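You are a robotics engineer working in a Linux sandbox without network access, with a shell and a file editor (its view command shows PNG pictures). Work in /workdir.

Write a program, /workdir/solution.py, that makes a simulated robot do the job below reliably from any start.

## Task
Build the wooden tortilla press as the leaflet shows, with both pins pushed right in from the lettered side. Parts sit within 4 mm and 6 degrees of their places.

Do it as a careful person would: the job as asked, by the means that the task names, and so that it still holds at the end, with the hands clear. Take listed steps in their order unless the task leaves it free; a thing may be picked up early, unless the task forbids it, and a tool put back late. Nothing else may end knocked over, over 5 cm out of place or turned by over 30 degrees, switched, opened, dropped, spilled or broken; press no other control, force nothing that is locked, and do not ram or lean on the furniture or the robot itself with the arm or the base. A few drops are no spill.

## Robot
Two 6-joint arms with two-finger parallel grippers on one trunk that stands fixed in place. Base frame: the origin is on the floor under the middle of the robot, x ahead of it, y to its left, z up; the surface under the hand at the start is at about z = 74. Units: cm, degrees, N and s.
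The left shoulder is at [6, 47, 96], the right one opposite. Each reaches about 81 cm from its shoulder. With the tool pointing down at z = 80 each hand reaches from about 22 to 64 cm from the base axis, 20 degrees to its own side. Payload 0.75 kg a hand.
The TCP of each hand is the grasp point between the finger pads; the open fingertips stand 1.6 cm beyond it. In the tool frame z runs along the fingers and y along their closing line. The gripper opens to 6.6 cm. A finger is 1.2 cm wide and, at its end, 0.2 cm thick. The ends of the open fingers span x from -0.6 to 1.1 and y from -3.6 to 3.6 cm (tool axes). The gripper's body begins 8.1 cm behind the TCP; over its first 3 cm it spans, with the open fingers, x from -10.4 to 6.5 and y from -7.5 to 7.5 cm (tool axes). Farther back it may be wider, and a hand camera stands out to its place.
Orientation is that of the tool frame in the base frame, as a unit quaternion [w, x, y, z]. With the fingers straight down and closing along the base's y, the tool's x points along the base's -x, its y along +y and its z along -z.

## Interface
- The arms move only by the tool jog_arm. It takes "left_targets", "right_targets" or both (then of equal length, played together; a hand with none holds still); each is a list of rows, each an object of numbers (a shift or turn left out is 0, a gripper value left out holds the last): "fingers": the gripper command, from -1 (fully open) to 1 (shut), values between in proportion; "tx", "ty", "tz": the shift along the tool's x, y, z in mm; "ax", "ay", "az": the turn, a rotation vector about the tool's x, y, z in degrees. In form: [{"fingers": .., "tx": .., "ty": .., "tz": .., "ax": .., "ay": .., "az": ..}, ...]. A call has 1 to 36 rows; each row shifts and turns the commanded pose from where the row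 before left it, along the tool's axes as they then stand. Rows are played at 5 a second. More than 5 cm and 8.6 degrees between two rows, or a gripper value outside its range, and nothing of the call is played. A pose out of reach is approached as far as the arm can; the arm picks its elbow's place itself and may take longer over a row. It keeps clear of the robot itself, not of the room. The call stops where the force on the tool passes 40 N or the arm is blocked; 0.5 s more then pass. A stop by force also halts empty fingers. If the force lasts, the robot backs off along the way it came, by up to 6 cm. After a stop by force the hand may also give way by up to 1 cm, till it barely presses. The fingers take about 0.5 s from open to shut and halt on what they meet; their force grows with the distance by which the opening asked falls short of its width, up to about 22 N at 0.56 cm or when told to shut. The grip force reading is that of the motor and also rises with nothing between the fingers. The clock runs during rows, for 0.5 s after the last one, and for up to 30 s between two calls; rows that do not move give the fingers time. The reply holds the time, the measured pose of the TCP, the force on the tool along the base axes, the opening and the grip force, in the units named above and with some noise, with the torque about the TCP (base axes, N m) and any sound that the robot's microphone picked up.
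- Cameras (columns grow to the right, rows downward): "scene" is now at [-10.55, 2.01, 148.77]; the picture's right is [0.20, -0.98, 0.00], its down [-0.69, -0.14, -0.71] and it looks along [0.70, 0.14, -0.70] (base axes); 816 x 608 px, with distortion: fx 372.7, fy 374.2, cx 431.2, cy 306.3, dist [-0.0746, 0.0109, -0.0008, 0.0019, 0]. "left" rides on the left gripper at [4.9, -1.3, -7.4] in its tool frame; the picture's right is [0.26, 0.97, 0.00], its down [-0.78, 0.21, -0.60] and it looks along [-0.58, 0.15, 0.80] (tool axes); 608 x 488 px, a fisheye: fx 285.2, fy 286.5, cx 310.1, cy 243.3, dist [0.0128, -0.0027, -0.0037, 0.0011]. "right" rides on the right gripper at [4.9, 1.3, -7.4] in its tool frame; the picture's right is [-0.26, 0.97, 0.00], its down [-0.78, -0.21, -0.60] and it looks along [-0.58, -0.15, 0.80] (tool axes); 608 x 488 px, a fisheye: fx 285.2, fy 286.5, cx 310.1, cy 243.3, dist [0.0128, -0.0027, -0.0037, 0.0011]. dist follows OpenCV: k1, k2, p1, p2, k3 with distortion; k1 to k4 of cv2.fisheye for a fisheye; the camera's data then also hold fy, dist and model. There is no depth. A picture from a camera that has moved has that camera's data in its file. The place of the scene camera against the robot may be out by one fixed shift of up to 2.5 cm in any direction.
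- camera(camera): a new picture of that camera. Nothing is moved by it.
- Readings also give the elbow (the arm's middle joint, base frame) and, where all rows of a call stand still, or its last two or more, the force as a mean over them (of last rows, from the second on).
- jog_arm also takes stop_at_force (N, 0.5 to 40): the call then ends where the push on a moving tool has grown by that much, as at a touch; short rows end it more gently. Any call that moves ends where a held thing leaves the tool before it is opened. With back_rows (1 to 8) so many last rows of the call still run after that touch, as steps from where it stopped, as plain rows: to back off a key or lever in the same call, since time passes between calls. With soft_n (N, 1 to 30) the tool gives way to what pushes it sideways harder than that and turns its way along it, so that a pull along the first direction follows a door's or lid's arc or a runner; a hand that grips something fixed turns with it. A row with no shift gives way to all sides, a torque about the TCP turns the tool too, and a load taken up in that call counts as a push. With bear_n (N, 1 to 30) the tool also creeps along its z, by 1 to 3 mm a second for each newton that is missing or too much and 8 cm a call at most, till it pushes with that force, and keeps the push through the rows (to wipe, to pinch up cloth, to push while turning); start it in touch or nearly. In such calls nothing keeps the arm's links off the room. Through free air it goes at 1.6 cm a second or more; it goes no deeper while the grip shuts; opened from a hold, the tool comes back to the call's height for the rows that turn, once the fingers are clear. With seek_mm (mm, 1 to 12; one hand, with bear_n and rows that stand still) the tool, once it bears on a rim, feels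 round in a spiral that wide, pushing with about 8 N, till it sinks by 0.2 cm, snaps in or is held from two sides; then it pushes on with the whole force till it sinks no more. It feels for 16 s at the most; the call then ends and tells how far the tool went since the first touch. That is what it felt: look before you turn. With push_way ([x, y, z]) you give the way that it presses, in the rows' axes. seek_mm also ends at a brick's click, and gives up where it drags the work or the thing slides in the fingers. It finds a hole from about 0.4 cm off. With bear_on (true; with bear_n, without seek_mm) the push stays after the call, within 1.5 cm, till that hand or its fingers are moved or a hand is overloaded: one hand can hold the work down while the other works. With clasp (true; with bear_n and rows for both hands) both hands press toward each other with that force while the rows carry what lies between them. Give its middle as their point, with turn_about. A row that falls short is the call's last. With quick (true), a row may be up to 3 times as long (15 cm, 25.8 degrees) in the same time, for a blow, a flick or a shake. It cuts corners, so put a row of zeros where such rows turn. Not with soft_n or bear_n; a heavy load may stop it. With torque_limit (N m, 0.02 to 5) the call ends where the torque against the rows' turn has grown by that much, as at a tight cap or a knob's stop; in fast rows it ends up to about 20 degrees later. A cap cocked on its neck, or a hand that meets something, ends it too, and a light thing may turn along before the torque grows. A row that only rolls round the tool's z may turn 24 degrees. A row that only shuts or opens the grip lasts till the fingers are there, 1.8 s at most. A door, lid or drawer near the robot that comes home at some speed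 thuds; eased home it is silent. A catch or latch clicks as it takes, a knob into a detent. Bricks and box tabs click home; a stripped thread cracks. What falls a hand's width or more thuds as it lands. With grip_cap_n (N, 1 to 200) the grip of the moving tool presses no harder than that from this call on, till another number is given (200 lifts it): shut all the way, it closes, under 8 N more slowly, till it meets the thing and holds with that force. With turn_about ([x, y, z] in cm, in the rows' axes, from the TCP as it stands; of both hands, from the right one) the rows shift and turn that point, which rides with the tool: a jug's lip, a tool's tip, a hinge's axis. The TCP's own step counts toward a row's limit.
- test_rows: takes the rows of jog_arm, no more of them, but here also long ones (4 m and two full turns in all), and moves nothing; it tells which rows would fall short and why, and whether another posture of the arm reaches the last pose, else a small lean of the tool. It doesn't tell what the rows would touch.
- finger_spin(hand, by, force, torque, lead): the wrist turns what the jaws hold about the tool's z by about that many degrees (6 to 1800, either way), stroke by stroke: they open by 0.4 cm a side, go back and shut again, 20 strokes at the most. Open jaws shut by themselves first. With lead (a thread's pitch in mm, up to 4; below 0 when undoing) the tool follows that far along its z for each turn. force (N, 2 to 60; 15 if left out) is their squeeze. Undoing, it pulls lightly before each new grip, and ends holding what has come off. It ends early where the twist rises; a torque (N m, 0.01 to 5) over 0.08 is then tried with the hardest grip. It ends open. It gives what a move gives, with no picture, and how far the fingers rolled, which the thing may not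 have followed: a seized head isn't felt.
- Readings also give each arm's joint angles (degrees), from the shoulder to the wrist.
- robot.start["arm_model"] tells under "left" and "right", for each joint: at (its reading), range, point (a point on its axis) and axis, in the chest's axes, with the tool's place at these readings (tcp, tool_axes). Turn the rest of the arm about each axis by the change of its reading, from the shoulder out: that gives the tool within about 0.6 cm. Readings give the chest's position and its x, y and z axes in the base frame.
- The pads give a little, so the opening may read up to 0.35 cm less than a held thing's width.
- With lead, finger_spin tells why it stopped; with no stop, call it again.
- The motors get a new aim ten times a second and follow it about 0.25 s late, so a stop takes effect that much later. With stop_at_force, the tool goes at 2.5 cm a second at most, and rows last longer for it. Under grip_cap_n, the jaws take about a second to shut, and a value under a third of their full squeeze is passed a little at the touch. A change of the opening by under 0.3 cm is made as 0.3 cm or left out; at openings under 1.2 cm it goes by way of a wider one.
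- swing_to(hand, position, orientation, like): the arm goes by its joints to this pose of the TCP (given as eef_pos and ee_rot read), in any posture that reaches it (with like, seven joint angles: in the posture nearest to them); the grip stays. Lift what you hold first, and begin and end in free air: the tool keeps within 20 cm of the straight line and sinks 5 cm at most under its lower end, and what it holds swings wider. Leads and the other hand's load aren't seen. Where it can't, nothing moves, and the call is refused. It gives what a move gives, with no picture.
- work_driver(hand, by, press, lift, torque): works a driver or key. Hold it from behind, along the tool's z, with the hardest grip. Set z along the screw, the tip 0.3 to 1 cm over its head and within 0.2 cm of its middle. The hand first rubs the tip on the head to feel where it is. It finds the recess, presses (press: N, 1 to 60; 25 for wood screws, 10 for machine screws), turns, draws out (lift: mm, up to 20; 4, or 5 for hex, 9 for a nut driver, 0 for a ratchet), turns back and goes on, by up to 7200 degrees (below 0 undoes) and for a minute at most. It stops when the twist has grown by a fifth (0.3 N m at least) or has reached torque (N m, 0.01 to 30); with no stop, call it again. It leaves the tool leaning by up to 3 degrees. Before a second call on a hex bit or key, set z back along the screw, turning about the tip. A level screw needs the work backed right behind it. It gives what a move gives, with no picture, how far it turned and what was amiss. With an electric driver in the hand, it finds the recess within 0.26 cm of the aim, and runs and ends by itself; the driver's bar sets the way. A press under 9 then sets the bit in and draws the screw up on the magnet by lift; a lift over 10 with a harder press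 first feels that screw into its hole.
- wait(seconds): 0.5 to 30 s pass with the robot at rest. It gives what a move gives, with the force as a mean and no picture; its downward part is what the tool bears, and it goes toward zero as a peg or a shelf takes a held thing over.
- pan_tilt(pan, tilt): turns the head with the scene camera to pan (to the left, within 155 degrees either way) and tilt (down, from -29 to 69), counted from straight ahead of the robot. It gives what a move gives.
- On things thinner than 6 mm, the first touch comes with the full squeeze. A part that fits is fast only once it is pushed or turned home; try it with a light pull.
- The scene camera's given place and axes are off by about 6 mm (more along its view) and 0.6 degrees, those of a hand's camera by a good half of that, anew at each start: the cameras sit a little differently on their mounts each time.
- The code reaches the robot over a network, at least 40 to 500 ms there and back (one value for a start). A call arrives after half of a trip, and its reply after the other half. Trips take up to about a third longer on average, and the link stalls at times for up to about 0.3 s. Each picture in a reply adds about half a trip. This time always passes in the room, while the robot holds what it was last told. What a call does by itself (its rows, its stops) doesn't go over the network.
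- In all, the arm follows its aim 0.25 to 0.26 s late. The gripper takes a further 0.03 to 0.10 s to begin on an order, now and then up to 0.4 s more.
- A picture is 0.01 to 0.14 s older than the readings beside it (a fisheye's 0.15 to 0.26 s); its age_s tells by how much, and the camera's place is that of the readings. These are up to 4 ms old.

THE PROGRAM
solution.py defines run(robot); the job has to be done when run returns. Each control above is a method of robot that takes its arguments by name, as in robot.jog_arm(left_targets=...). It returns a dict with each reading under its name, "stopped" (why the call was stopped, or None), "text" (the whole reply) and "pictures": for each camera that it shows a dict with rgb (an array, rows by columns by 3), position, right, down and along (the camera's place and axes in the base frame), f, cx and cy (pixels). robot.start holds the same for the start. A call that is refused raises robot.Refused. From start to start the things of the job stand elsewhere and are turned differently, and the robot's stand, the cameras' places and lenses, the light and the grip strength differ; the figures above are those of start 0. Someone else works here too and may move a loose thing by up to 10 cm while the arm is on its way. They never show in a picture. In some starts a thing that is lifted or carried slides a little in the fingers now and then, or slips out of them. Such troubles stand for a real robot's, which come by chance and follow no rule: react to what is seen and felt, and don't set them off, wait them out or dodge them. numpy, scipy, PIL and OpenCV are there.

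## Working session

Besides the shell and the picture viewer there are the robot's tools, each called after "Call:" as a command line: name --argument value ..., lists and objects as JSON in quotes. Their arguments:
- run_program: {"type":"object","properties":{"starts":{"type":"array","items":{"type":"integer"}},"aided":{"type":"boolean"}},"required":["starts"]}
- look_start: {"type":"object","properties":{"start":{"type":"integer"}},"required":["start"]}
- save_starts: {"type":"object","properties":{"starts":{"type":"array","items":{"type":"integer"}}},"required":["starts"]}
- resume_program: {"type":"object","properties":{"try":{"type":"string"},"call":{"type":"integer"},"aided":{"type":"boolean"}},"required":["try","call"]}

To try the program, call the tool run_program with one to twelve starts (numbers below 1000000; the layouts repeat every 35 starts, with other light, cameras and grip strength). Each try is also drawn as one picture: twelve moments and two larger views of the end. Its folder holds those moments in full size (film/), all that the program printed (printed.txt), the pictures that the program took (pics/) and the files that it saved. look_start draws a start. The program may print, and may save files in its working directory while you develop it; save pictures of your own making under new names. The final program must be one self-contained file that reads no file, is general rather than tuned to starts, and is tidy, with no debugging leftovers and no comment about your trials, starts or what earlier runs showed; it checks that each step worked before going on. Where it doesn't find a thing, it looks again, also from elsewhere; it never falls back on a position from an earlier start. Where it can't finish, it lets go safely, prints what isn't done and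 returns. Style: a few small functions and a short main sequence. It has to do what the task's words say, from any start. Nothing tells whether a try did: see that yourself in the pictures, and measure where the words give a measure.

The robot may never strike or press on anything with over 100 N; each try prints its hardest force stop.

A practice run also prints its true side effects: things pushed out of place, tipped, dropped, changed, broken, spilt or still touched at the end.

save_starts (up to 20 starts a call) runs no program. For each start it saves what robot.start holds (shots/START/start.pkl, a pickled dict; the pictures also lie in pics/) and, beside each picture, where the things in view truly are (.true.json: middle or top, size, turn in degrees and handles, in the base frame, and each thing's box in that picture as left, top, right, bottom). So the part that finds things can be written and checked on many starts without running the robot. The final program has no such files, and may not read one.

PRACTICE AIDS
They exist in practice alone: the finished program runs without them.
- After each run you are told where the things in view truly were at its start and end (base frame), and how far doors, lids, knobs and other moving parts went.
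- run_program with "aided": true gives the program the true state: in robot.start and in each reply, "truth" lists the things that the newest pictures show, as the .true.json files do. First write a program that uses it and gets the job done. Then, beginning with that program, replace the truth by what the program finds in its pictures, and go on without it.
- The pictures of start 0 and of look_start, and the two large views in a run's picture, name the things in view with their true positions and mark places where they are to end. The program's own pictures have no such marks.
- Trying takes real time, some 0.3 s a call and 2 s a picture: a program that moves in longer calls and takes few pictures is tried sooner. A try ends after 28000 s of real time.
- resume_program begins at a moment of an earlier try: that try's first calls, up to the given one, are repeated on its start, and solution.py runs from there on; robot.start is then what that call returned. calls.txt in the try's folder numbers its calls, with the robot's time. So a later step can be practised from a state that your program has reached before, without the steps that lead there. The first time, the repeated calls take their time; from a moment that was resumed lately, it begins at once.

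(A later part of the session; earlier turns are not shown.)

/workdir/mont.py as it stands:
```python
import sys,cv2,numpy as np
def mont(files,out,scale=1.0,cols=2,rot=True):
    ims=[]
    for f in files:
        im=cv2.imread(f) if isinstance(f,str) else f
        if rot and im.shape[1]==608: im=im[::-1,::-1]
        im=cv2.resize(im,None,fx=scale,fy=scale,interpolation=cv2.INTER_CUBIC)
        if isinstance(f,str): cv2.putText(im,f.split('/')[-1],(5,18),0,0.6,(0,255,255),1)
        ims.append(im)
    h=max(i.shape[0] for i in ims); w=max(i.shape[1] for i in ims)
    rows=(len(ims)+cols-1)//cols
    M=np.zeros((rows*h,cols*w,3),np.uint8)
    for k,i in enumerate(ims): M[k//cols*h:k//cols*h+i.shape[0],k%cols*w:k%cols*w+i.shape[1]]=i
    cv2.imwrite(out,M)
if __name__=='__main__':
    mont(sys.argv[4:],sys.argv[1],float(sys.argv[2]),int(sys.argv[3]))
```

Call:
run_program --starts '[35,36,37,38,39,40,41,42,43,44,45,46]' --aided true

```text
start 35: the program ran to its end; ended at 13 s after 7 calls; force stops 0; side effects: none; picture: runs/017_start35/film.png
truly, at the start (base frame, cm): wooden press base middle [57.2, 16.8, 75.4], turned -81.0 degrees; short wooden post middle [52.8, 33.5, 77.6], turned -166.0 degrees; short wooden post middle [32.0, 29.9, 77.6], turned 157.0 degrees; tall wooden post middle [42.9, 6.0, 79.0], turned -49.0 degrees; tall wooden post middle [30.0, -13.7, 79.0], turned -94.0 degrees; wooden press plate middle [44.6, 51.6, 76.6], turned -92.0 degrees; wooden press lever middle [71.0, -20.8, 75.3], turned 176.0 degrees; wooden pin middle [55.5, -1.8, 76.2], turned -116.0 degrees; wooden pin middle [52.7, -7.6, 76.2], turned -116.0 degrees; pin rest middle [54.2, -4.8, 75.0], turned -116.0 degrees
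truly, at the end (base frame, cm): wooden press base middle [57.2, 16.8, 75.4], turned -81.0 degrees; short wooden post middle [52.8, 33.5, 77.6], turned -166.0 degrees; short wooden post middle [32.0, 29.9, 77.6], turned 157.0 degrees; tall wooden post middle [42.9, 6.0, 79.0], turned -49.0 degrees; tall wooden post middle [30.0, -13.7, 79.0], turned -94.0 degrees; wooden press plate middle [44.6, 51.6, 76.6], turned -92.0 degrees; wooden press lever middle [71.0, -20.8, 75.3], turned 176.0 degrees; wooden pin middle [55.5, -1.8, 76.2], turned -116.0 degrees; wooden pin middle [52.7, -7.6, 76.2], turned -116.0 degrees; husk tamale middle [38.0, -68.8, 76.8], turned -90.0 degrees; husk tamale middle [38.0, -76.6, 76.8], turned -90.0 degrees; husk tamale middle [52.8, -72.7, 76.8], turned -90.0 degrees; husk tamale middle [38.0, -84.4, 76.8], turned -90.0 degrees; tamale board middle [45.5, -80.5, 74.6], turned -90.0 degrees; husk tamale middle [52.8, -80.5, 76.8], turned -90.0 degrees
dict_keys(['stopped', 'text', 'time', 'left_eef_pos', 'left_ee_rot', 'left_contact_force', 'left_ft_torque', 'left_gripper_width', 'left_finger_force', 'left_joint angles', 'left_elbow', 'right_eef_pos', 'right_ee_rot', 'right_contact_force', 'right_ft_torque', 'right_gripper_width', 'right_finger_force', 'right_joint angles', 'right_elbow', 'chest position', 'chest axes', 'head pan, tilt', 'truth', 'pictures']) time: 12.0
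left_eef_pos: [29.99, 55.04, 105.02]
left_ee_rot: [0.001, -0.002, 1.0, 0.002]
left_contact_force: [2.7, 0.8, 0.6]
left_ft_torque: [0.04, -0.07, -0.01]
left_gripper_width: 6.6
left_finger_force: 0.1
left_joint angles: [-18.4, -20.0, 0.0, 112.4, -0.2, 87.5, -18.3]
left_elbow: [1.59, 45.49, 126.21]
right_eef_pos: [29.92, -55.01, 105.07]
right_ee_rot: [0.0, -0.001, 1.0, -0.003]
right_contact_force: [5.0, -0.8, 1.8]
right_ft_torque: [-0.04, 0.06, -0.02]
right_gripper_width: 6.6
right_finger_force: 0.0
right_joint angles: [-18.2, -20.2, 0.0, 112.4, -0.3, 87.7, -18.3]
right_elbow: [1.49, -

start 36: the program ran to its end; ended at 13 s after 7 calls; force stops 0; side effects: none; picture: runs/017_start36/film.png
truly, at the start (base frame, cm): wooden press base middle [44.5, -7.0, 75.4], turned -100.0 degrees; short wooden post middle [44.5, 13.1, 77.6], turned 62.0 degrees; short wooden post middle [37.5, 31.0, 77.6], turned 41.0 degrees; tall wooden post middle [29.7, -0.7, 79.0], turned -53.0 degrees; tall wooden post middle [34.0, -38.5, 79.0], turned -70.0 degrees; wooden press plate middle [59.4, 21.4, 76.6], turned -98.0 degrees; wooden press lever middle [62.5, -24.1, 75.3], turned 98.0 degrees; wooden pin middle [45.6, -28.7, 76.2], turned -92.0 degrees; wooden pin middle [45.3, -35.1, 76.2], turned -92.0 degrees; pin rest middle [45.6, -32.0, 75.0], turned -92.0 degrees
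truly, at the end (base frame, cm): wooden press base middle [44.5, -7.0, 75.4], turned -100.0 degrees; short wooden post middle [44.5, 13.1, 77.6], turned 62.0 degrees; short wooden post middle [37.5, 31.0, 77.6], turned 41.0 degrees; tall wooden post middle [29.7, -0.7, 79.0], turned -53.0 degrees; tall wooden post middle [34.0, -38.5, 79.0], turned -70.0 degrees; wooden press plate middle [59.4, 21.4, 76.6], turned -98.0 degrees; wooden press lever middle [62.5, -24.1, 75.3], turned 98.0 degrees; wooden pin middle [45.6, -28.7, 76.2], turned -92.0 degrees; wooden pin middle [45.3, -35.1, 76.2], turned -92.0 degrees; pin rest middle [45.6, -32.0, 75.0], turned -92.0 degrees; husk tamale middle [38.0, -88.8, 76.8], turned -90.0 degrees
dict_keys(['stopped', 'text', 'time', 'left_eef_pos', 'left_ee_rot', 'left_contact_force', 'left_ft_torque', 'left_gripper_width', 'left_finger_force', 'left_joint angles', 'left_elbow', 'right_eef_pos', 'right_ee_rot', 'right_contact_force', 'right_ft_torque', 'right_gripper_width', 'right_finger_force', 'right_joint angles', 'right_elbow', 'chest position', 'chest axes', 'head pan, tilt', 'truth', 'pictures']) time: 12.4
left_eef_pos: [30.07, 55.05, 105.05]
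left_ee_rot: [0.001, 0.002, 1.0, 0.004]
left_contact_force: [4.0, 0.5, 1.3]
left_ft_torque: [-0.01, 0.04, 0.03]
left_gripper_width: 6.6
left_finger_force: 0.0
left_joint angles: [-18.1, -20.1, 0.0, 112.4, -0.5, 87.5, -18.3]
left_elbow: [1.5, 45.52, 126.2]
right_eef_pos: [29.94, -55.14, 105.06]
right_ee_rot: [0.001, 0.002, 1.0, -0.003]
right_contact_force: [4.2, -0.9, 2.8]
right_ft_torque: [0.06, 0.18, -0.01]
right_gripper_width: 6.6
right_finger_force: 0.0
right_joint angles: [-18.6, -20.2, 0.0, 112.4, -0.3, 87.6, -18.4]
right_elbow: [1.5, -45.51

start 37: the program ran to its end; ended at 13 s after 7 calls; force stops 0; side effects: none; picture: runs/017_start37/film.png
truly, at the start (base frame, cm): wooden press base middle [52.8, -5.4, 75.4], turned -25.0 degrees; short wooden post middle [34.2, -11.1, 77.6], turned -84.0 degrees; short wooden post middle [37.1, 25.6, 77.6], turned -50.0 degrees; tall wooden post middle [41.6, -22.6, 79.0], turned 169.0 degrees; tall wooden post middle [36.3, -51.6, 79.0], turned 114.0 degrees; wooden press plate middle [59.0, 32.7, 76.6], turned -30.0 degrees; wooden press lever middle [60.8, -33.3, 75.3], turned -84.0 degrees; wooden pin middle [38.5, -33.2, 76.2], turned -89.0 degrees; wooden pin middle [38.6, -39.6, 76.2], turned -89.0 degrees; pin rest middle [38.7, -36.5, 75.0], turned -89.0 degrees
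truly, at the end (base frame, cm): wooden press base middle [52.8, -5.4, 75.4], turned -25.0 degrees; short wooden post middle [34.2, -11.1, 77.6], turned -84.0 degrees; short wooden post middle [37.1, 25.6, 77.6], turned -50.0 degrees; tall wooden post middle [41.6, -22.6, 79.0], turned 169.0 degrees; tall wooden post middle [36.3, -51.6, 79.0], turned 114.0 degrees; wooden press plate middle [59.0, 32.7, 76.6], turned -30.0 degrees; wooden press lever middle [60.8, -33.3, 75.3], turned -84.0 degrees; wooden pin middle [38.5, -33.2, 76.2], turned -89.0 degrees; wooden pin middle [38.6, -39.6, 76.2], turned -89.0 degrees; pin rest middle [38.7, -36.5, 75.0], turned -89.0 degrees
dict_keys(['stopped', 'text', 'time', 'left_eef_pos', 'left_ee_rot', 'left_contact_force', 'left_ft_torque', 'left_gripper_width', 'left_finger_force', 'left_joint angles', 'left_elbow', 'right_eef_pos', 'right_ee_rot', 'right_contact_force', 'right_ft_torque', 'right_gripper_width', 'right_finger_force', 'right_joint angles', 'right_elbow', 'chest position', 'chest axes', 'head pan, tilt', 'truth', 'pictures']) time: 12.6
left_eef_pos: [29.98, 54.99, 105.17]
left_ee_rot: [0.001, -0.003, 1.0, 0.001]
left_contact_force: [2.4, 0.0, 2.1]
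left_ft_torque: [-0.06, 0.15, 0.01]
left_gripper_width: 6.59
left_finger_force: 0.0
left_joint angles: [-18.4, -20.1, 0.0, 112.2, -0.1, 87.9, -18.1]
left_elbow: [1.51, 45.51, 126.2]
right_eef_pos: [29.88, -55.07, 105.14]
right_ee_rot: [0.0, 0.0, 1.0, 0.0]
right_contact_force: [6.1, -1.5, 4.0]
right_ft_torque: [0.13, 0.19, 0.0]
right_gripper_width: 6.59
right_finger_force: 0.0
right_joint angles: [-18.7, -20.2, 0.0, 112.3, 0.0, 88.0, -18.7]
right_elbow: [1.48, -45.5, 126.

start 38: the program ran to its end; ended at 12 s after 7 calls; force stops 0; side effects: none; picture: runs/017_start38/film.png
truly, at the start (base frame, cm): wooden press base middle [50.2, -11.1, 75.4], turned -114.0 degrees; short wooden post middle [47.0, 10.4, 77.6], turned 58.0 degrees; short wooden post middle [53.0, 14.0, 77.6], turned 152.0 degrees; tall wooden post middle [40.2, -41.5, 79.0], turned 120.0 degrees; tall wooden post middle [33.8, -12.8, 79.0], turned 156.0 degrees; wooden press plate middle [53.4, 33.1, 76.6], turned -91.0 degrees; wooden press lever middle [69.6, -28.1, 75.3], turned -89.0 degrees; wooden pin middle [53.8, -35.0, 76.2], turned -66.0 degrees; wooden pin middle [56.4, -40.8, 76.2], turned -66.0 degrees; pin rest middle [55.2, -37.9, 75.0], turned -66.0 degrees
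truly, at the end (base frame, cm): wooden press base middle [50.2, -11.1, 75.4], turned -114.0 degrees; short wooden post middle [47.0, 10.4, 77.6], turned 58.0 degrees; short wooden post middle [53.0, 14.0, 77.6], turned 152.0 degrees; tall wooden post middle [40.2, -41.5, 79.0], turned 120.0 degrees; tall wooden post middle [33.8, -12.8, 79.0], turned 156.0 degrees; wooden press plate middle [53.4, 33.1, 76.6], turned -91.0 degrees; wooden press lever middle [69.6, -28.1, 75.3], turned -89.0 degrees; wooden pin middle [53.8, -35.0, 76.2], turned -66.0 degrees; wooden pin middle [56.4, -40.8, 76.2], turned -66.0 degrees; pin rest middle [55.2, -37.9, 75.0], turned -66.0 degrees
dict_keys(['stopped', 'text', 'time', 'left_eef_pos', 'left_ee_rot', 'left_contact_force', 'left_ft_torque', 'left_gripper_width', 'left_finger_force', 'left_joint angles', 'left_elbow', 'right_eef_pos', 'right_ee_rot', 'right_contact_force', 'right_ft_torque', 'right_gripper_width', 'right_finger_force', 'right_joint angles', 'right_elbow', 'chest position', 'chest axes', 'head pan, tilt', 'truth', 'pictures']) time: 11.4
left_eef_pos: [29.9, 54.99, 105.12]
left_ee_rot: [0.004, -0.002, 1.0, 0.002]
left_contact_force: [1.6, 0.2, 0.8]
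left_ft_torque: [0.02, 0.12, 0.01]
left_gripper_width: 6.6
left_finger_force: 0.0
left_joint angles: [-18.4, -20.6, 0.0, 112.7, -0.1, 87.4, -18.2]
left_elbow: [1.29, 45.41, 126.21]
right_eef_pos: [30.06, -55.07, 105.07]
right_ee_rot: [0.001, 0.001, 1.0, -0.001]
right_contact_force: [5.3, -0.8, 2.0]
right_ft_torque: [0.06, 0.16, -0.01]
right_gripper_width: 6.6
right_finger_force: 0.0
right_joint angles: [-18.5, -20.0, 0.0, 112.2, -0.1, 87.7, -18.4]
right_elbow: [1.61, -45.

start 39: the program ran to its end; ended at 11 s after 7 calls; force stops 0; side effects: none; picture: runs/017_start39/film.png
truly, at the start (base frame, cm): wooden press base middle [38.9, 19.3, 75.4], turned 89.0 degrees; short wooden post middle [29.6, 46.2, 77.6], turned 85.0 degrees; short wooden post middle [61.6, 21.8, 77.6], turned 21.0 degrees; tall wooden post middle [34.0, -24.7, 79.0], turned -1.0 degrees; tall wooden post middle [59.8, 4.8, 79.0], turned 89.0 degrees; wooden press plate middle [47.6, 50.1, 76.6], turned 44.0 degrees; wooden press lever middle [61.0, -11.9, 75.3], turned -87.0 degrees; wooden pin middle [33.0, -8.5, 76.2], turned -67.0 degrees; wooden pin middle [35.5, -14.4, 76.2], turned -67.0 degrees; pin rest middle [34.4, -11.5, 75.0], turned -67.0 degrees
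truly, at the end (base frame, cm): wooden press base middle [38.9, 19.3, 75.4], turned 89.0 degrees; short wooden post middle [29.6, 46.2, 77.6], turned 85.0 degrees; short wooden post middle [61.6, 21.8, 77.6], turned 21.0 degrees; tall wooden post middle [34.0, -24.7, 79.0], turned -1.0 degrees; tall wooden post middle [59.8, 4.8, 79.0], turned 89.0 degrees; wooden press plate middle [47.6, 50.1, 76.6], turned 44.0 degrees; wooden press lever middle [61.0, -11.9, 75.3], turned -87.0 degrees; wooden pin middle [33.0, -8.5, 76.2], turned -67.0 degrees; wooden pin middle [35.5, -14.4, 76.2], turned -67.0 degrees; husk tamale middle [33.0, -73.8, 76.8], turned -90.0 degrees; husk tamale middle [33.0, -81.6, 76.8], turned -90.0 degrees; husk tamale middle [47.8, -77.7, 76.8], turned -90.0 degrees; tamale board middle [40.5, -85.5, 74.6], turned -90.0 degrees; husk tamale middle [33.0, -89.4, 76.8], turned -90.0 degrees
dict_keys(['stopped', 'text', 'time', 'left_eef_pos', 'left_ee_rot', 'left_contact_force', 'left_ft_torque', 'left_gripper_width', 'left_finger_force', 'left_joint angles', 'left_elbow', 'right_eef_pos', 'right_ee_rot', 'right_contact_force', 'right_ft_torque', 'right_gripper_width', 'right_finger_force', 'right_joint angles', 'right_elbow', 'chest position', 'chest axes', 'head pan, tilt', 'truth', 'pictures']) time: 11.2
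left_eef_pos: [29.93, 55.03, 105.06]
left_ee_rot: [0.003, -0.001, 1.0, 0.002]
left_contact_force: [2.8, 1.5, 1.8]
left_ft_torque: [-0.03, 0.14, -0.01]
left_gripper_width: 6.59
left_finger_force: 0.1
left_joint angles: [-18.4, -20.4, 0.0, 112.5, -0.1, 87.5, -18.3]
left_elbow: [1.4, 45.5, 126.22]
right_eef_pos: [30.0, -55.07, 105.07]
right_ee_rot: [-0.001, 0.0, 1.0, -0.004]
right_contact_force: [5.2, -0.3, 2.9]
right_ft_torque: [0.04, 0.23, 0.01]
right_gripper_width: 6.59
right_finger_force: 0.0
right_joint angles: [-18.2, -20.0, 0.0, 112.3, -0.4, 87.7, -18.3]
right_elbow: [1.6, -45.5

start 40: the program ran to its end; ended at 12 s after 7 calls; force stops 0; side effects: none; picture: runs/017_start40/film.png
truly, at the start (base frame, cm): wooden press base middle [43.7, 1.0, 75.4], turned -88.0 degrees; short wooden post middle [30.9, 32.9, 77.6], turned 137.0 degrees; short wooden post middle [34.9, 18.5, 77.6], turned 88.0 degrees; tall wooden post middle [31.5, -20.9, 79.0], turned 98.0 degrees; tall wooden post middle [50.3, -32.8, 79.0], turned 143.0 degrees; wooden press plate middle [51.7, 31.9, 76.6], turned -4.0 degrees; wooden press lever middle [62.9, -6.5, 75.3], turned -78.0 degrees; wooden pin middle [50.0, -17.2, 76.2], turned -83.0 degrees; wooden pin middle [50.7, -23.6, 76.2], turned -83.0 degrees; pin rest middle [50.5, -20.5, 75.0], turned -83.0 degrees
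truly, at the end (base frame, cm): wooden press base middle [43.7, 1.0, 75.4], turned -88.0 degrees; short wooden post middle [30.9, 32.9, 77.6], turned 137.0 degrees; short wooden post middle [34.9, 18.5, 77.6], turned 88.0 degrees; tall wooden post middle [31.5, -20.9, 79.0], turned 98.0 degrees; tall wooden post middle [50.3, -32.8, 79.0], turned 143.0 degrees; wooden press plate middle [51.7, 31.9, 76.6], turned -4.0 degrees; wooden press lever middle [62.9, -6.5, 75.3], turned -78.0 degrees; wooden pin middle [50.0, -17.2, 76.2], turned -83.0 degrees; wooden pin middle [50.7, -23.6, 76.2], turned -83.0 degrees; husk tamale middle [38.0, -78.8, 76.8], turned -90.0 degrees; husk tamale middle [38.0, -86.6, 76.8], turned -90.0 degrees
dict_keys(['stopped', 'text', 'time', 'left_eef_pos', 'left_ee_rot', 'left_contact_force', 'left_ft_torque', 'left_gripper_width', 'left_finger_force', 'left_joint angles', 'left_elbow', 'right_eef_pos', 'right_ee_rot', 'right_contact_force', 'right_ft_torque', 'right_gripper_width', 'right_finger_force', 'right_joint angles', 'right_elbow', 'chest position', 'chest axes', 'head pan, tilt', 'truth', 'pictures']) time: 11.7
left_eef_pos: [29.87, 55.06, 105.09]
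left_ee_rot: [0.002, 0.003, 1.0, 0.004]
left_contact_force: [2.5, 1.1, 0.9]
left_ft_torque: [-0.04, 0.16, 0.0]
left_gripper_width: 6.6
left_finger_force: 0.0
left_joint angles: [-18.4, -20.4, 0.0, 112.6, -0.4, 87.6, -18.7]
left_elbow: [1.42, 45.5, 126.2]
right_eef_pos: [29.83, -55.08, 104.85]
right_ee_rot: [-0.003, 0.001, 1.0, -0.001]
right_contact_force: [1.7, -1.5, -0.6]
right_ft_torque: [-0.07, -0.23, 0.04]
right_gripper_width: 6.6
right_finger_force: 0.0
right_joint angles: [-18.5, -20.1, 0.0, 112.8, -0.2, 87.6, -18.5]
right_elbow: [1.51, -45

start 41: the program ran to its end; ended at 11 s after 7 calls; force stops 0; side effects: none; picture: runs/017_start41/film.png
truly, at the start (base frame, cm): wooden press base middle [51.9, -14.7, 75.4], turned 0.0 degrees; short wooden post middle [40.9, 6.0, 77.6], turned -128.0 degrees; short wooden post middle [45.1, 22.1, 77.6], turned 116.0 degrees; tall wooden post middle [35.2, -44.4, 79.0], turned -102.0 degrees; tall wooden post middle [48.4, -37.3, 79.0], turned -129.0 degrees; wooden press plate middle [59.6, 21.1, 76.6], turned 103.0 degrees; wooden press lever middle [61.3, -47.1, 75.3], turned 165.0 degrees; wooden pin middle [59.2, -27.2, 76.2], turned -91.0 degrees; wooden pin middle [59.1, -33.6, 76.2], turned -91.0 degrees; pin rest middle [59.3, -30.5, 75.0], turned -91.0 degrees
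truly, at the end (base frame, cm): wooden press base middle [51.9, -14.7, 75.4], turned 0.0 degrees; short wooden post middle [40.9, 6.0, 77.6], turned -128.0 degrees; short wooden post middle [45.1, 22.1, 77.6], turned 116.0 degrees; tall wooden post middle [35.2, -44.4, 79.0], turned -102.0 degrees; tall wooden post middle [48.4, -37.3, 79.0], turned -129.0 degrees; wooden press plate middle [59.6, 21.1, 76.6], turned 103.0 degrees; wooden press lever middle [61.3, -47.1, 75.3], turned 165.0 degrees; wooden pin middle [59.2, -27.2, 76.2], turned -91.0 degrees; wooden pin middle [59.1, -33.6, 76.2], turned -91.0 degrees
dict_keys(['stopped', 'text', 'time', 'left_eef_pos', 'left_ee_rot', 'left_contact_force', 'left_ft_torque', 'left_gripper_width', 'left_finger_force', 'left_joint angles', 'left_elbow', 'right_eef_pos', 'right_ee_rot', 'right_contact_force', 'right_ft_torque', 'right_gripper_width', 'right_finger_force', 'right_joint angles', 'right_elbow', 'chest position', 'chest axes', 'head pan, tilt', 'truth', 'pictures']) time: 10.7
left_eef_pos: [30.01, 55.01, 104.99]
left_ee_rot: [0.001, 0.001, 1.0, 0.002]
left_contact_force: [2.4, 0.6, 1.1]
left_ft_torque: [0.01, 0.0, 0.01]
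left_gripper_width: 6.59
left_finger_force: 0.0
left_joint angles: [-18.3, -20.1, 0.0, 112.5, -0.2, 87.5, -18.4]
left_elbow: [1.48, 45.49, 126.2]
right_eef_pos: [29.93, -55.02, 105.07]
right_ee_rot: [-0.001, 0.0, 1.0, -0.001]
right_contact_force: [4.0, -1.8, 0.0]
right_ft_torque: [-0.09, -0.22, 0.01]
right_gripper_width: 6.59
right_finger_force: 0.1
right_joint angles: [-18.4, -20.1, 0.0, 112.4, -0.2, 87.9, -18.5]
right_elbow: [1.5, -45.5

start 42: the program ran to its end; ended at 14 s after 7 calls; force stops 0; side effects: none; picture: runs/017_start42/film.png
truly, at the start (base frame, cm): wooden press base middle [44.4, -9.9, 75.4], turned 108.0 degrees; short wooden post middle [28.1, 14.9, 77.6], turned -172.0 degrees; short wooden post middle [37.1, 11.9, 77.6], turned -97.0 degrees; tall wooden post middle [36.2, -36.6, 79.0], turned -161.0 degrees; tall wooden post middle [41.8, -42.7, 79.0], turned 110.0 degrees; wooden press plate middle [46.8, 27.2, 76.6], turned -20.0 degrees; wooden press lever middle [59.1, -38.8, 75.3], turned -92.0 degrees; wooden pin middle [48.4, -28.6, 76.2], turned -83.0 degrees; wooden pin middle [49.2, -34.9, 76.2], turned -83.0 degrees; pin rest middle [48.9, -31.8, 75.0], turned -83.0 degrees
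truly, at the end (base frame, cm): wooden press base middle [44.4, -9.9, 75.4], turned 108.0 degrees; short wooden post middle [28.1, 14.9, 77.6], turned -172.0 degrees; short wooden post middle [37.1, 11.9, 77.6], turned -97.0 degrees; tall wooden post middle [36.2, -36.6, 79.0], turned -161.0 degrees; tall wooden post middle [41.8, -42.7, 79.0], turned 110.0 degrees; wooden press plate middle [46.8, 27.2, 76.6], turned -20.0 degrees; wooden press lever middle [59.1, -38.8, 75.3], turned -92.0 degrees; wooden pin middle [48.4, -28.6, 76.2], turned -83.0 degrees; wooden pin middle [49.2, -34.9, 76.2], turned -83.0 degrees; pin rest middle [48.9, -31.8, 75.0], turned -83.0 degrees
dict_keys(['stopped', 'text', 'time', 'left_eef_pos', 'left_ee_rot', 'left_contact_force', 'left_ft_torque', 'left_gripper_width', 'left_finger_force', 'left_joint angles', 'left_elbow', 'right_eef_pos', 'right_ee_rot', 'right_contact_force', 'right_ft_torque', 'right_gripper_width', 'right_finger_force', 'right_joint angles', 'right_elbow', 'chest position', 'chest axes', 'head pan, tilt', 'truth', 'pictures']) time: 13.3
left_eef_pos: [29.91, 55.05, 105.0]
left_ee_rot: [0.001, 0.0, 1.0, 0.005]
left_contact_force: [0.9, 0.5, -1.7]
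left_ft_torque: [0.06, 0.0, 0.0]
left_gripper_width: 6.6
left_finger_force: 0.1
left_joint angles: [-18.2, -20.3, 0.0, 112.7, -0.5, 87.4, -18.3]
left_elbow: [1.39, 45.51, 126.19]
right_eef_pos: [30.15, -55.1, 104.76]
right_ee_rot: [-0.004, 0.0, 1.0, 0.001]
right_contact_force: [4.6, -1.8, 2.9]
right_ft_torque: [0.04, 0.16, 0.0]
right_gripper_width: 6.6
right_finger_force: 0.0
right_joint angles: [-18.5, -19.4, 0.0, 112.4, 0.0, 87.5, -18.6]
right_elbow: [1.9, -45.59, 126.3]

start 43: the program ran to its end; ended at 12 s after 7 calls; force stops 0; side effects: none; picture: runs/017_start43/film.png
truly, at the start (base frame, cm): wooden press base middle [58.6, 5.6, 75.4], turned 154.0 degrees; short wooden post middle [35.5, 7.5, 77.6], turned 62.0 degrees; short wooden post middle [38.2, 32.6, 77.6], turned 62.0 degrees; tall wooden post middle [35.8, -37.9, 79.0], turned 139.0 degrees; tall wooden post middle [35.4, -30.7, 79.0], turned 43.0 degrees; wooden press plate middle [54.8, 35.8, 76.6], turned -56.0 degrees; wooden press lever middle [64.5, -23.2, 75.3], turned -89.0 degrees; wooden pin middle [47.0, -17.2, 76.2], turned -56.0 degrees; wooden pin middle [50.5, -22.5, 76.2], turned -56.0 degrees; pin rest middle [48.9, -19.8, 75.0], turned -56.0 degrees
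truly, at the end (base frame, cm): wooden press base middle [58.6, 5.6, 75.4], turned 154.0 degrees; short wooden post middle [35.5, 7.5, 77.6], turned 62.0 degrees; short wooden post middle [38.2, 32.6, 77.6], turned 62.0 degrees; tall wooden post middle [35.8, -37.9, 79.0], turned 139.0 degrees; tall wooden post middle [35.4, -30.7, 79.0], turned 43.0 degrees; wooden press plate middle [54.8, 35.8, 76.6], turned -56.0 degrees; wooden press lever middle [64.5, -23.2, 75.3], turned -89.0 degrees; wooden pin middle [47.0, -17.2, 76.2], turned -56.0 degrees; wooden pin middle [50.5, -22.5, 76.2], turned -56.0 degrees; husk tamale middle [43.0, -83.8, 76.8], turned -90.0 degrees
dict_keys(['stopped', 'text', 'time', 'left_eef_pos', 'left_ee_rot', 'left_contact_force', 'left_ft_torque', 'left_gripper_width', 'left_finger_force', 'left_joint angles', 'left_elbow', 'right_eef_pos', 'right_ee_rot', 'right_contact_force', 'right_ft_torque', 'right_gripper_width', 'right_finger_force', 'right_joint angles', 'right_elbow', 'chest position', 'chest axes', 'head pan, tilt', 'truth', 'pictures']) time: 11.9
left_eef_pos: [30.02, 54.96, 105.05]
left_ee_rot: [0.002, -0.001, 1.0, 0.003]
left_contact_force: [4.8, 0.9, 0.3]
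left_ft_torque: [-0.05, 0.1, 0.04]
left_gripper_width: 6.6
left_finger_force: 0.1
left_joint angles: [-18.2, -20.1, 0.0, 112.4, -0.2, 87.5, -18.2]
left_elbow: [1.5, 45.5, 126.2]
right_eef_pos: [30.02, -55.09, 105.13]
right_ee_rot: [0.003, -0.002, 1.0, -0.003]
right_contact_force: [3.8, -0.9, 2.4]
right_ft_torque: [-0.04, 0.04, 0.02]
right_gripper_width: 6.6
right_finger_force: 0.1
right_joint angles: [-18.5, -20.1, 0.0, 112.3, -0.2, 87.6, -18.7]
right_elbow: [1.51, -45.5

start 44: the program ran to its end; ended at 13 s after 7 calls; force stops 0; side effects: none; picture: runs/017_start44/film.png
truly, at the start (base frame, cm): wooden press base middle [46.5, 8.0, 75.4], turned -90.0 degrees; short wooden post middle [52.4, 25.1, 77.6], turned 133.0 degrees; short wooden post middle [33.4, 39.1, 77.6], turned -124.0 degrees; tall wooden post middle [33.8, 2.4, 79.0], turned -29.0 degrees; tall wooden post middle [41.6, -26.9, 79.0], turned -139.0 degrees; wooden press plate middle [56.2, 45.4, 76.6], turned 22.0 degrees; wooden press lever middle [61.0, -13.5, 75.3], turned -80.0 degrees; wooden pin middle [34.0, -9.5, 76.2], turned -73.0 degrees; wooden pin middle [35.9, -15.7, 76.2], turned -73.0 degrees; pin rest middle [35.1, -12.6, 75.0], turned -73.0 degrees
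truly, at the end (base frame, cm): wooden press base middle [46.5, 8.0, 75.4], turned -90.0 degrees; short wooden post middle [52.4, 25.1, 77.6], turned 133.0 degrees; short wooden post middle [33.4, 39.1, 77.6], turned -124.0 degrees; tall wooden post middle [33.8, 2.4, 79.0], turned -29.0 degrees; tall wooden post middle [41.6, -26.9, 79.0], turned -139.0 degrees; wooden press plate middle [56.2, 45.4, 76.6], turned 22.0 degrees; wooden press lever middle [61.0, -13.5, 75.3], turned -80.0 degrees; wooden pin middle [34.0, -9.5, 76.2], turned -73.0 degrees; wooden pin middle [35.9, -15.7, 76.2], turned -73.0 degrees; husk tamale middle [38.0, -78.8, 76.8], turned -90.0 degrees; husk tamale middle [38.0, -86.6, 76.8], turned -90.0 degrees
dict_keys(['stopped', 'text', 'time', 'left_eef_pos', 'left_ee_rot', 'left_contact_force', 'left_ft_torque', 'left_gripper_width', 'left_finger_force', 'left_joint angles', 'left_elbow', 'right_eef_pos', 'right_ee_rot', 'right_contact_force', 'right_ft_torque', 'right_gripper_width', 'right_finger_force', 'right_joint angles', 'right_elbow', 'chest position', 'chest axes', 'head pan, tilt', 'truth', 'pictures']) time: 12.7
left_eef_pos: [30.02, 55.05, 105.0]
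left_ee_rot: [0.002, 0.001, 1.0, 0.003]
left_contact_force: [2.7, 0.3, 0.0]
left_ft_torque: [0.07, -0.12, 0.03]
left_gripper_width: 6.6
left_finger_force: 0.1
left_joint angles: [-18.3, -20.2, 0.0, 112.5, -0.3, 87.3, -18.4]
left_elbow: [1.5, 45.49, 126.19]
right_eef_pos: [29.87, -54.98, 105.04]
right_ee_rot: [-0.003, 0.002, 1.0, -0.001]
right_contact_force: [4.5, -1.0, 1.5]
right_ft_torque: [0.04, 0.05, -0.01]
right_gripper_width: 6.6
right_finger_force: 0.1
right_joint angles: [-18.3, -20.1, 0.0, 112.4, -0.2, 88.0, -18.2]
right_elbow: [1.49, -45.

start 45: the program ran to its end; ended at 11 s after 7 calls; force stops 0; side effects: none; picture: runs/017_start45/film.png
truly, at the start (base frame, cm): wooden press base middle [56.1, -3.2, 75.4], turned 166.0 degrees; short wooden post middle [43.7, 19.9, 77.6], turned -175.0 degrees; short wooden post middle [42.3, 27.7, 77.6], turned 39.0 degrees; tall wooden post middle [52.4, -20.4, 79.0], turned 130.0 degrees; tall wooden post middle [33.8, -16.4, 79.0], turned 0.0 degrees; wooden press plate middle [61.6, 24.5, 76.6], turned -117.0 degrees; wooden press lever middle [65.2, -35.9, 75.3], turned 95.0 degrees; wooden pin middle [52.3, -30.1, 76.2], turned -108.0 degrees; wooden pin middle [50.4, -36.2, 76.2], turned -108.0 degrees; pin rest middle [51.5, -33.3, 75.0], turned -108.0 degrees
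truly, at the end (base frame, cm): wooden press base middle [56.1, -3.2, 75.4], turned 166.0 degrees; short wooden post middle [43.7, 19.9, 77.6], turned -175.0 degrees; short wooden post middle [42.3, 27.7, 77.6], turned 39.0 degrees; tall wooden post middle [52.4, -20.4, 79.0], turned 130.0 degrees; tall wooden post middle [33.8, -16.4, 79.0], turned 0.0 degrees; wooden press plate middle [61.6, 24.5, 76.6], turned -117.0 degrees; wooden press lever middle [65.2, -35.9, 75.3], turned 95.0 degrees; wooden pin middle [52.3, -30.1, 76.2], turned -108.0 degrees; wooden pin middle [50.4, -36.2, 76.2], turned -108.0 degrees; pin rest middle [51.5, -33.3, 75.0], turned -108.0 degrees
dict_keys(['stopped', 'text', 'time', 'left_eef_pos', 'left_ee_rot', 'left_contact_force', 'left_ft_torque', 'left_gripper_width', 'left_finger_force', 'left_joint angles', 'left_elbow', 'right_eef_pos', 'right_ee_rot', 'right_contact_force', 'right_ft_torque', 'right_gripper_width', 'right_finger_force', 'right_joint angles', 'right_elbow', 'chest position', 'chest axes', 'head pan, tilt', 'truth', 'pictures']) time: 11.3
left_eef_pos: [30.0, 55.02, 105.11]
left_ee_rot: [0.004, -0.002, 1.0, 0.002]
left_contact_force: [2.9, 0.4, -0.2]
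left_ft_torque: [0.04, 0.05, 0.02]
left_gripper_width: 6.6
left_finger_force: 0.0
left_joint angles: [-18.4, -20.3, 0.0, 112.4, -0.1, 87.5, -18.2]
left_elbow: [1.4, 45.5, 126.21]
right_eef_pos: [29.97, -55.08, 105.06]
right_ee_rot: [0.002, 0.001, 1.0, -0.002]
right_contact_force: [2.2, 0.3, 2.1]
right_ft_torque: [-0.08, 0.06, -0.02]
right_gripper_width: 6.6
right_finger_force: 0.0
right_joint angles: [-18.4, -20.2, 0.0, 112.4, -0.3, 87.5, -18.4]
right_elbow: [1.51, -45.5

start 46: the program ran to its end; ended at 11 s after 7 calls; force stops 0; side effects: none; picture: runs/017_start46/film.png
truly, at the start (base frame, cm): wooden press base middle [46.6, 4.8, 75.4], turned 176.0 degrees; short wooden post middle [40.3, 35.1, 77.6], turned 51.0 degrees; short wooden post middle [35.8, 42.9, 77.6], turned -61.0 degrees; tall wooden post middle [49.0, -9.7, 79.0], turned 93.0 degrees; tall wooden post middle [53.7, -16.5, 79.0], turned -137.0 degrees; wooden press plate middle [61.8, 32.4, 76.6], turned 68.0 degrees; wooden press lever middle [66.2, -23.3, 75.3], turned 96.0 degrees; wooden pin middle [42.3, -19.2, 76.2], turned -101.0 degrees; wooden pin middle [41.1, -25.5, 76.2], turned -101.0 degrees; pin rest middle [41.8, -22.5, 75.0], turned -101.0 degrees
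truly, at the end (base frame, cm): wooden press base middle [46.6, 4.8, 75.4], turned 176.0 degrees; short wooden post middle [40.3, 35.1, 77.6], turned 51.0 degrees; short wooden post middle [35.8, 42.9, 77.6], turned -61.0 degrees; tall wooden post middle [49.0, -9.7, 79.0], turned 93.0 degrees; tall wooden post middle [53.7, -16.5, 79.0], turned -137.0 degrees; wooden press plate middle [61.8, 32.4, 76.6], turned 68.0 degrees; wooden press lever middle [66.2, -23.3, 75.3], turned 96.0 degrees; wooden pin middle [42.3, -19.2, 76.2], turned -101.0 degrees; wooden pin middle [41.1, -25.5, 76.2], turned -101.0 degrees; husk tamale middle [43.0, -83.8, 76.8], turned -90.0 degrees
dict_keys(['stopped', 'text', 'time', 'left_eef_pos', 'left_ee_rot', 'left_contact_force', 'left_ft_torque', 'left_gripper_width', 'left_finger_force', 'left_joint angles', 'left_elbow', 'right_eef_pos', 'right_ee_rot', 'right_contact_force', 'right_ft_torque', 'right_gripper_width', 'right_finger_force', 'right_joint angles', 'right_elbow', 'chest position', 'chest axes', 'head pan, tilt', 'truth', 'pictures']) time: 10.7
left_eef_pos: [29.91, 55.01, 105.07]
left_ee_rot: [0.0, -0.001, 1.0, 0.002]
left_contact_force: [4.1, 1.1, 1.3]
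left_ft_torque: [0.1, -0.01, -0.01]
left_gripper_width: 6.59
left_finger_force: 0.1
left_joint angles: [-18.4, -20.2, 0.0, 112.4, -0.2, 87.7, -18.3]
left_elbow: [1.52, 45.5, 126.2]
right_eef_pos: [29.87, -54.96, 105.0]
right_ee_rot: [-0.002, 0.001, 1.0, 0.0]
right_contact_force: [5.1, -1.8, 1.9]
right_ft_torque: [0.1, 0.15, 0.01]
right_gripper_width: 6.59
right_finger_force: 0.0
right_joint angles: [-18.3, -20.2, 0.0, 112.5, -0.1, 87.8, -18.3]
right_elbow: [1.5, -45.51, 12
```

```bash
cd /workdir; cat > t33.py <<'E'
import pickle,cv2,numpy as np
from mont import mont
ims=[]
for s in range(35,47):
    d=pickle.load(open(f'runs/017_start{s}/scene.pkl','rb'))
    im=d['scene2']['pictures']['scene']['rgb'][...,::-1]
    ims.append(np.ascontiguousarray(im[130:420,130:730]))
mont(ims,'tmp/v.jpg',1.0,3,False)
print(d['scene2']['pictures']['scene']['position'],d['scene']['pictures']['scene']['position'])
E
python3 t33.py
```

```text
[-1.0380e+01  2.0000e-02  1.4873e+02] [-10.03   1.   149.38]
```

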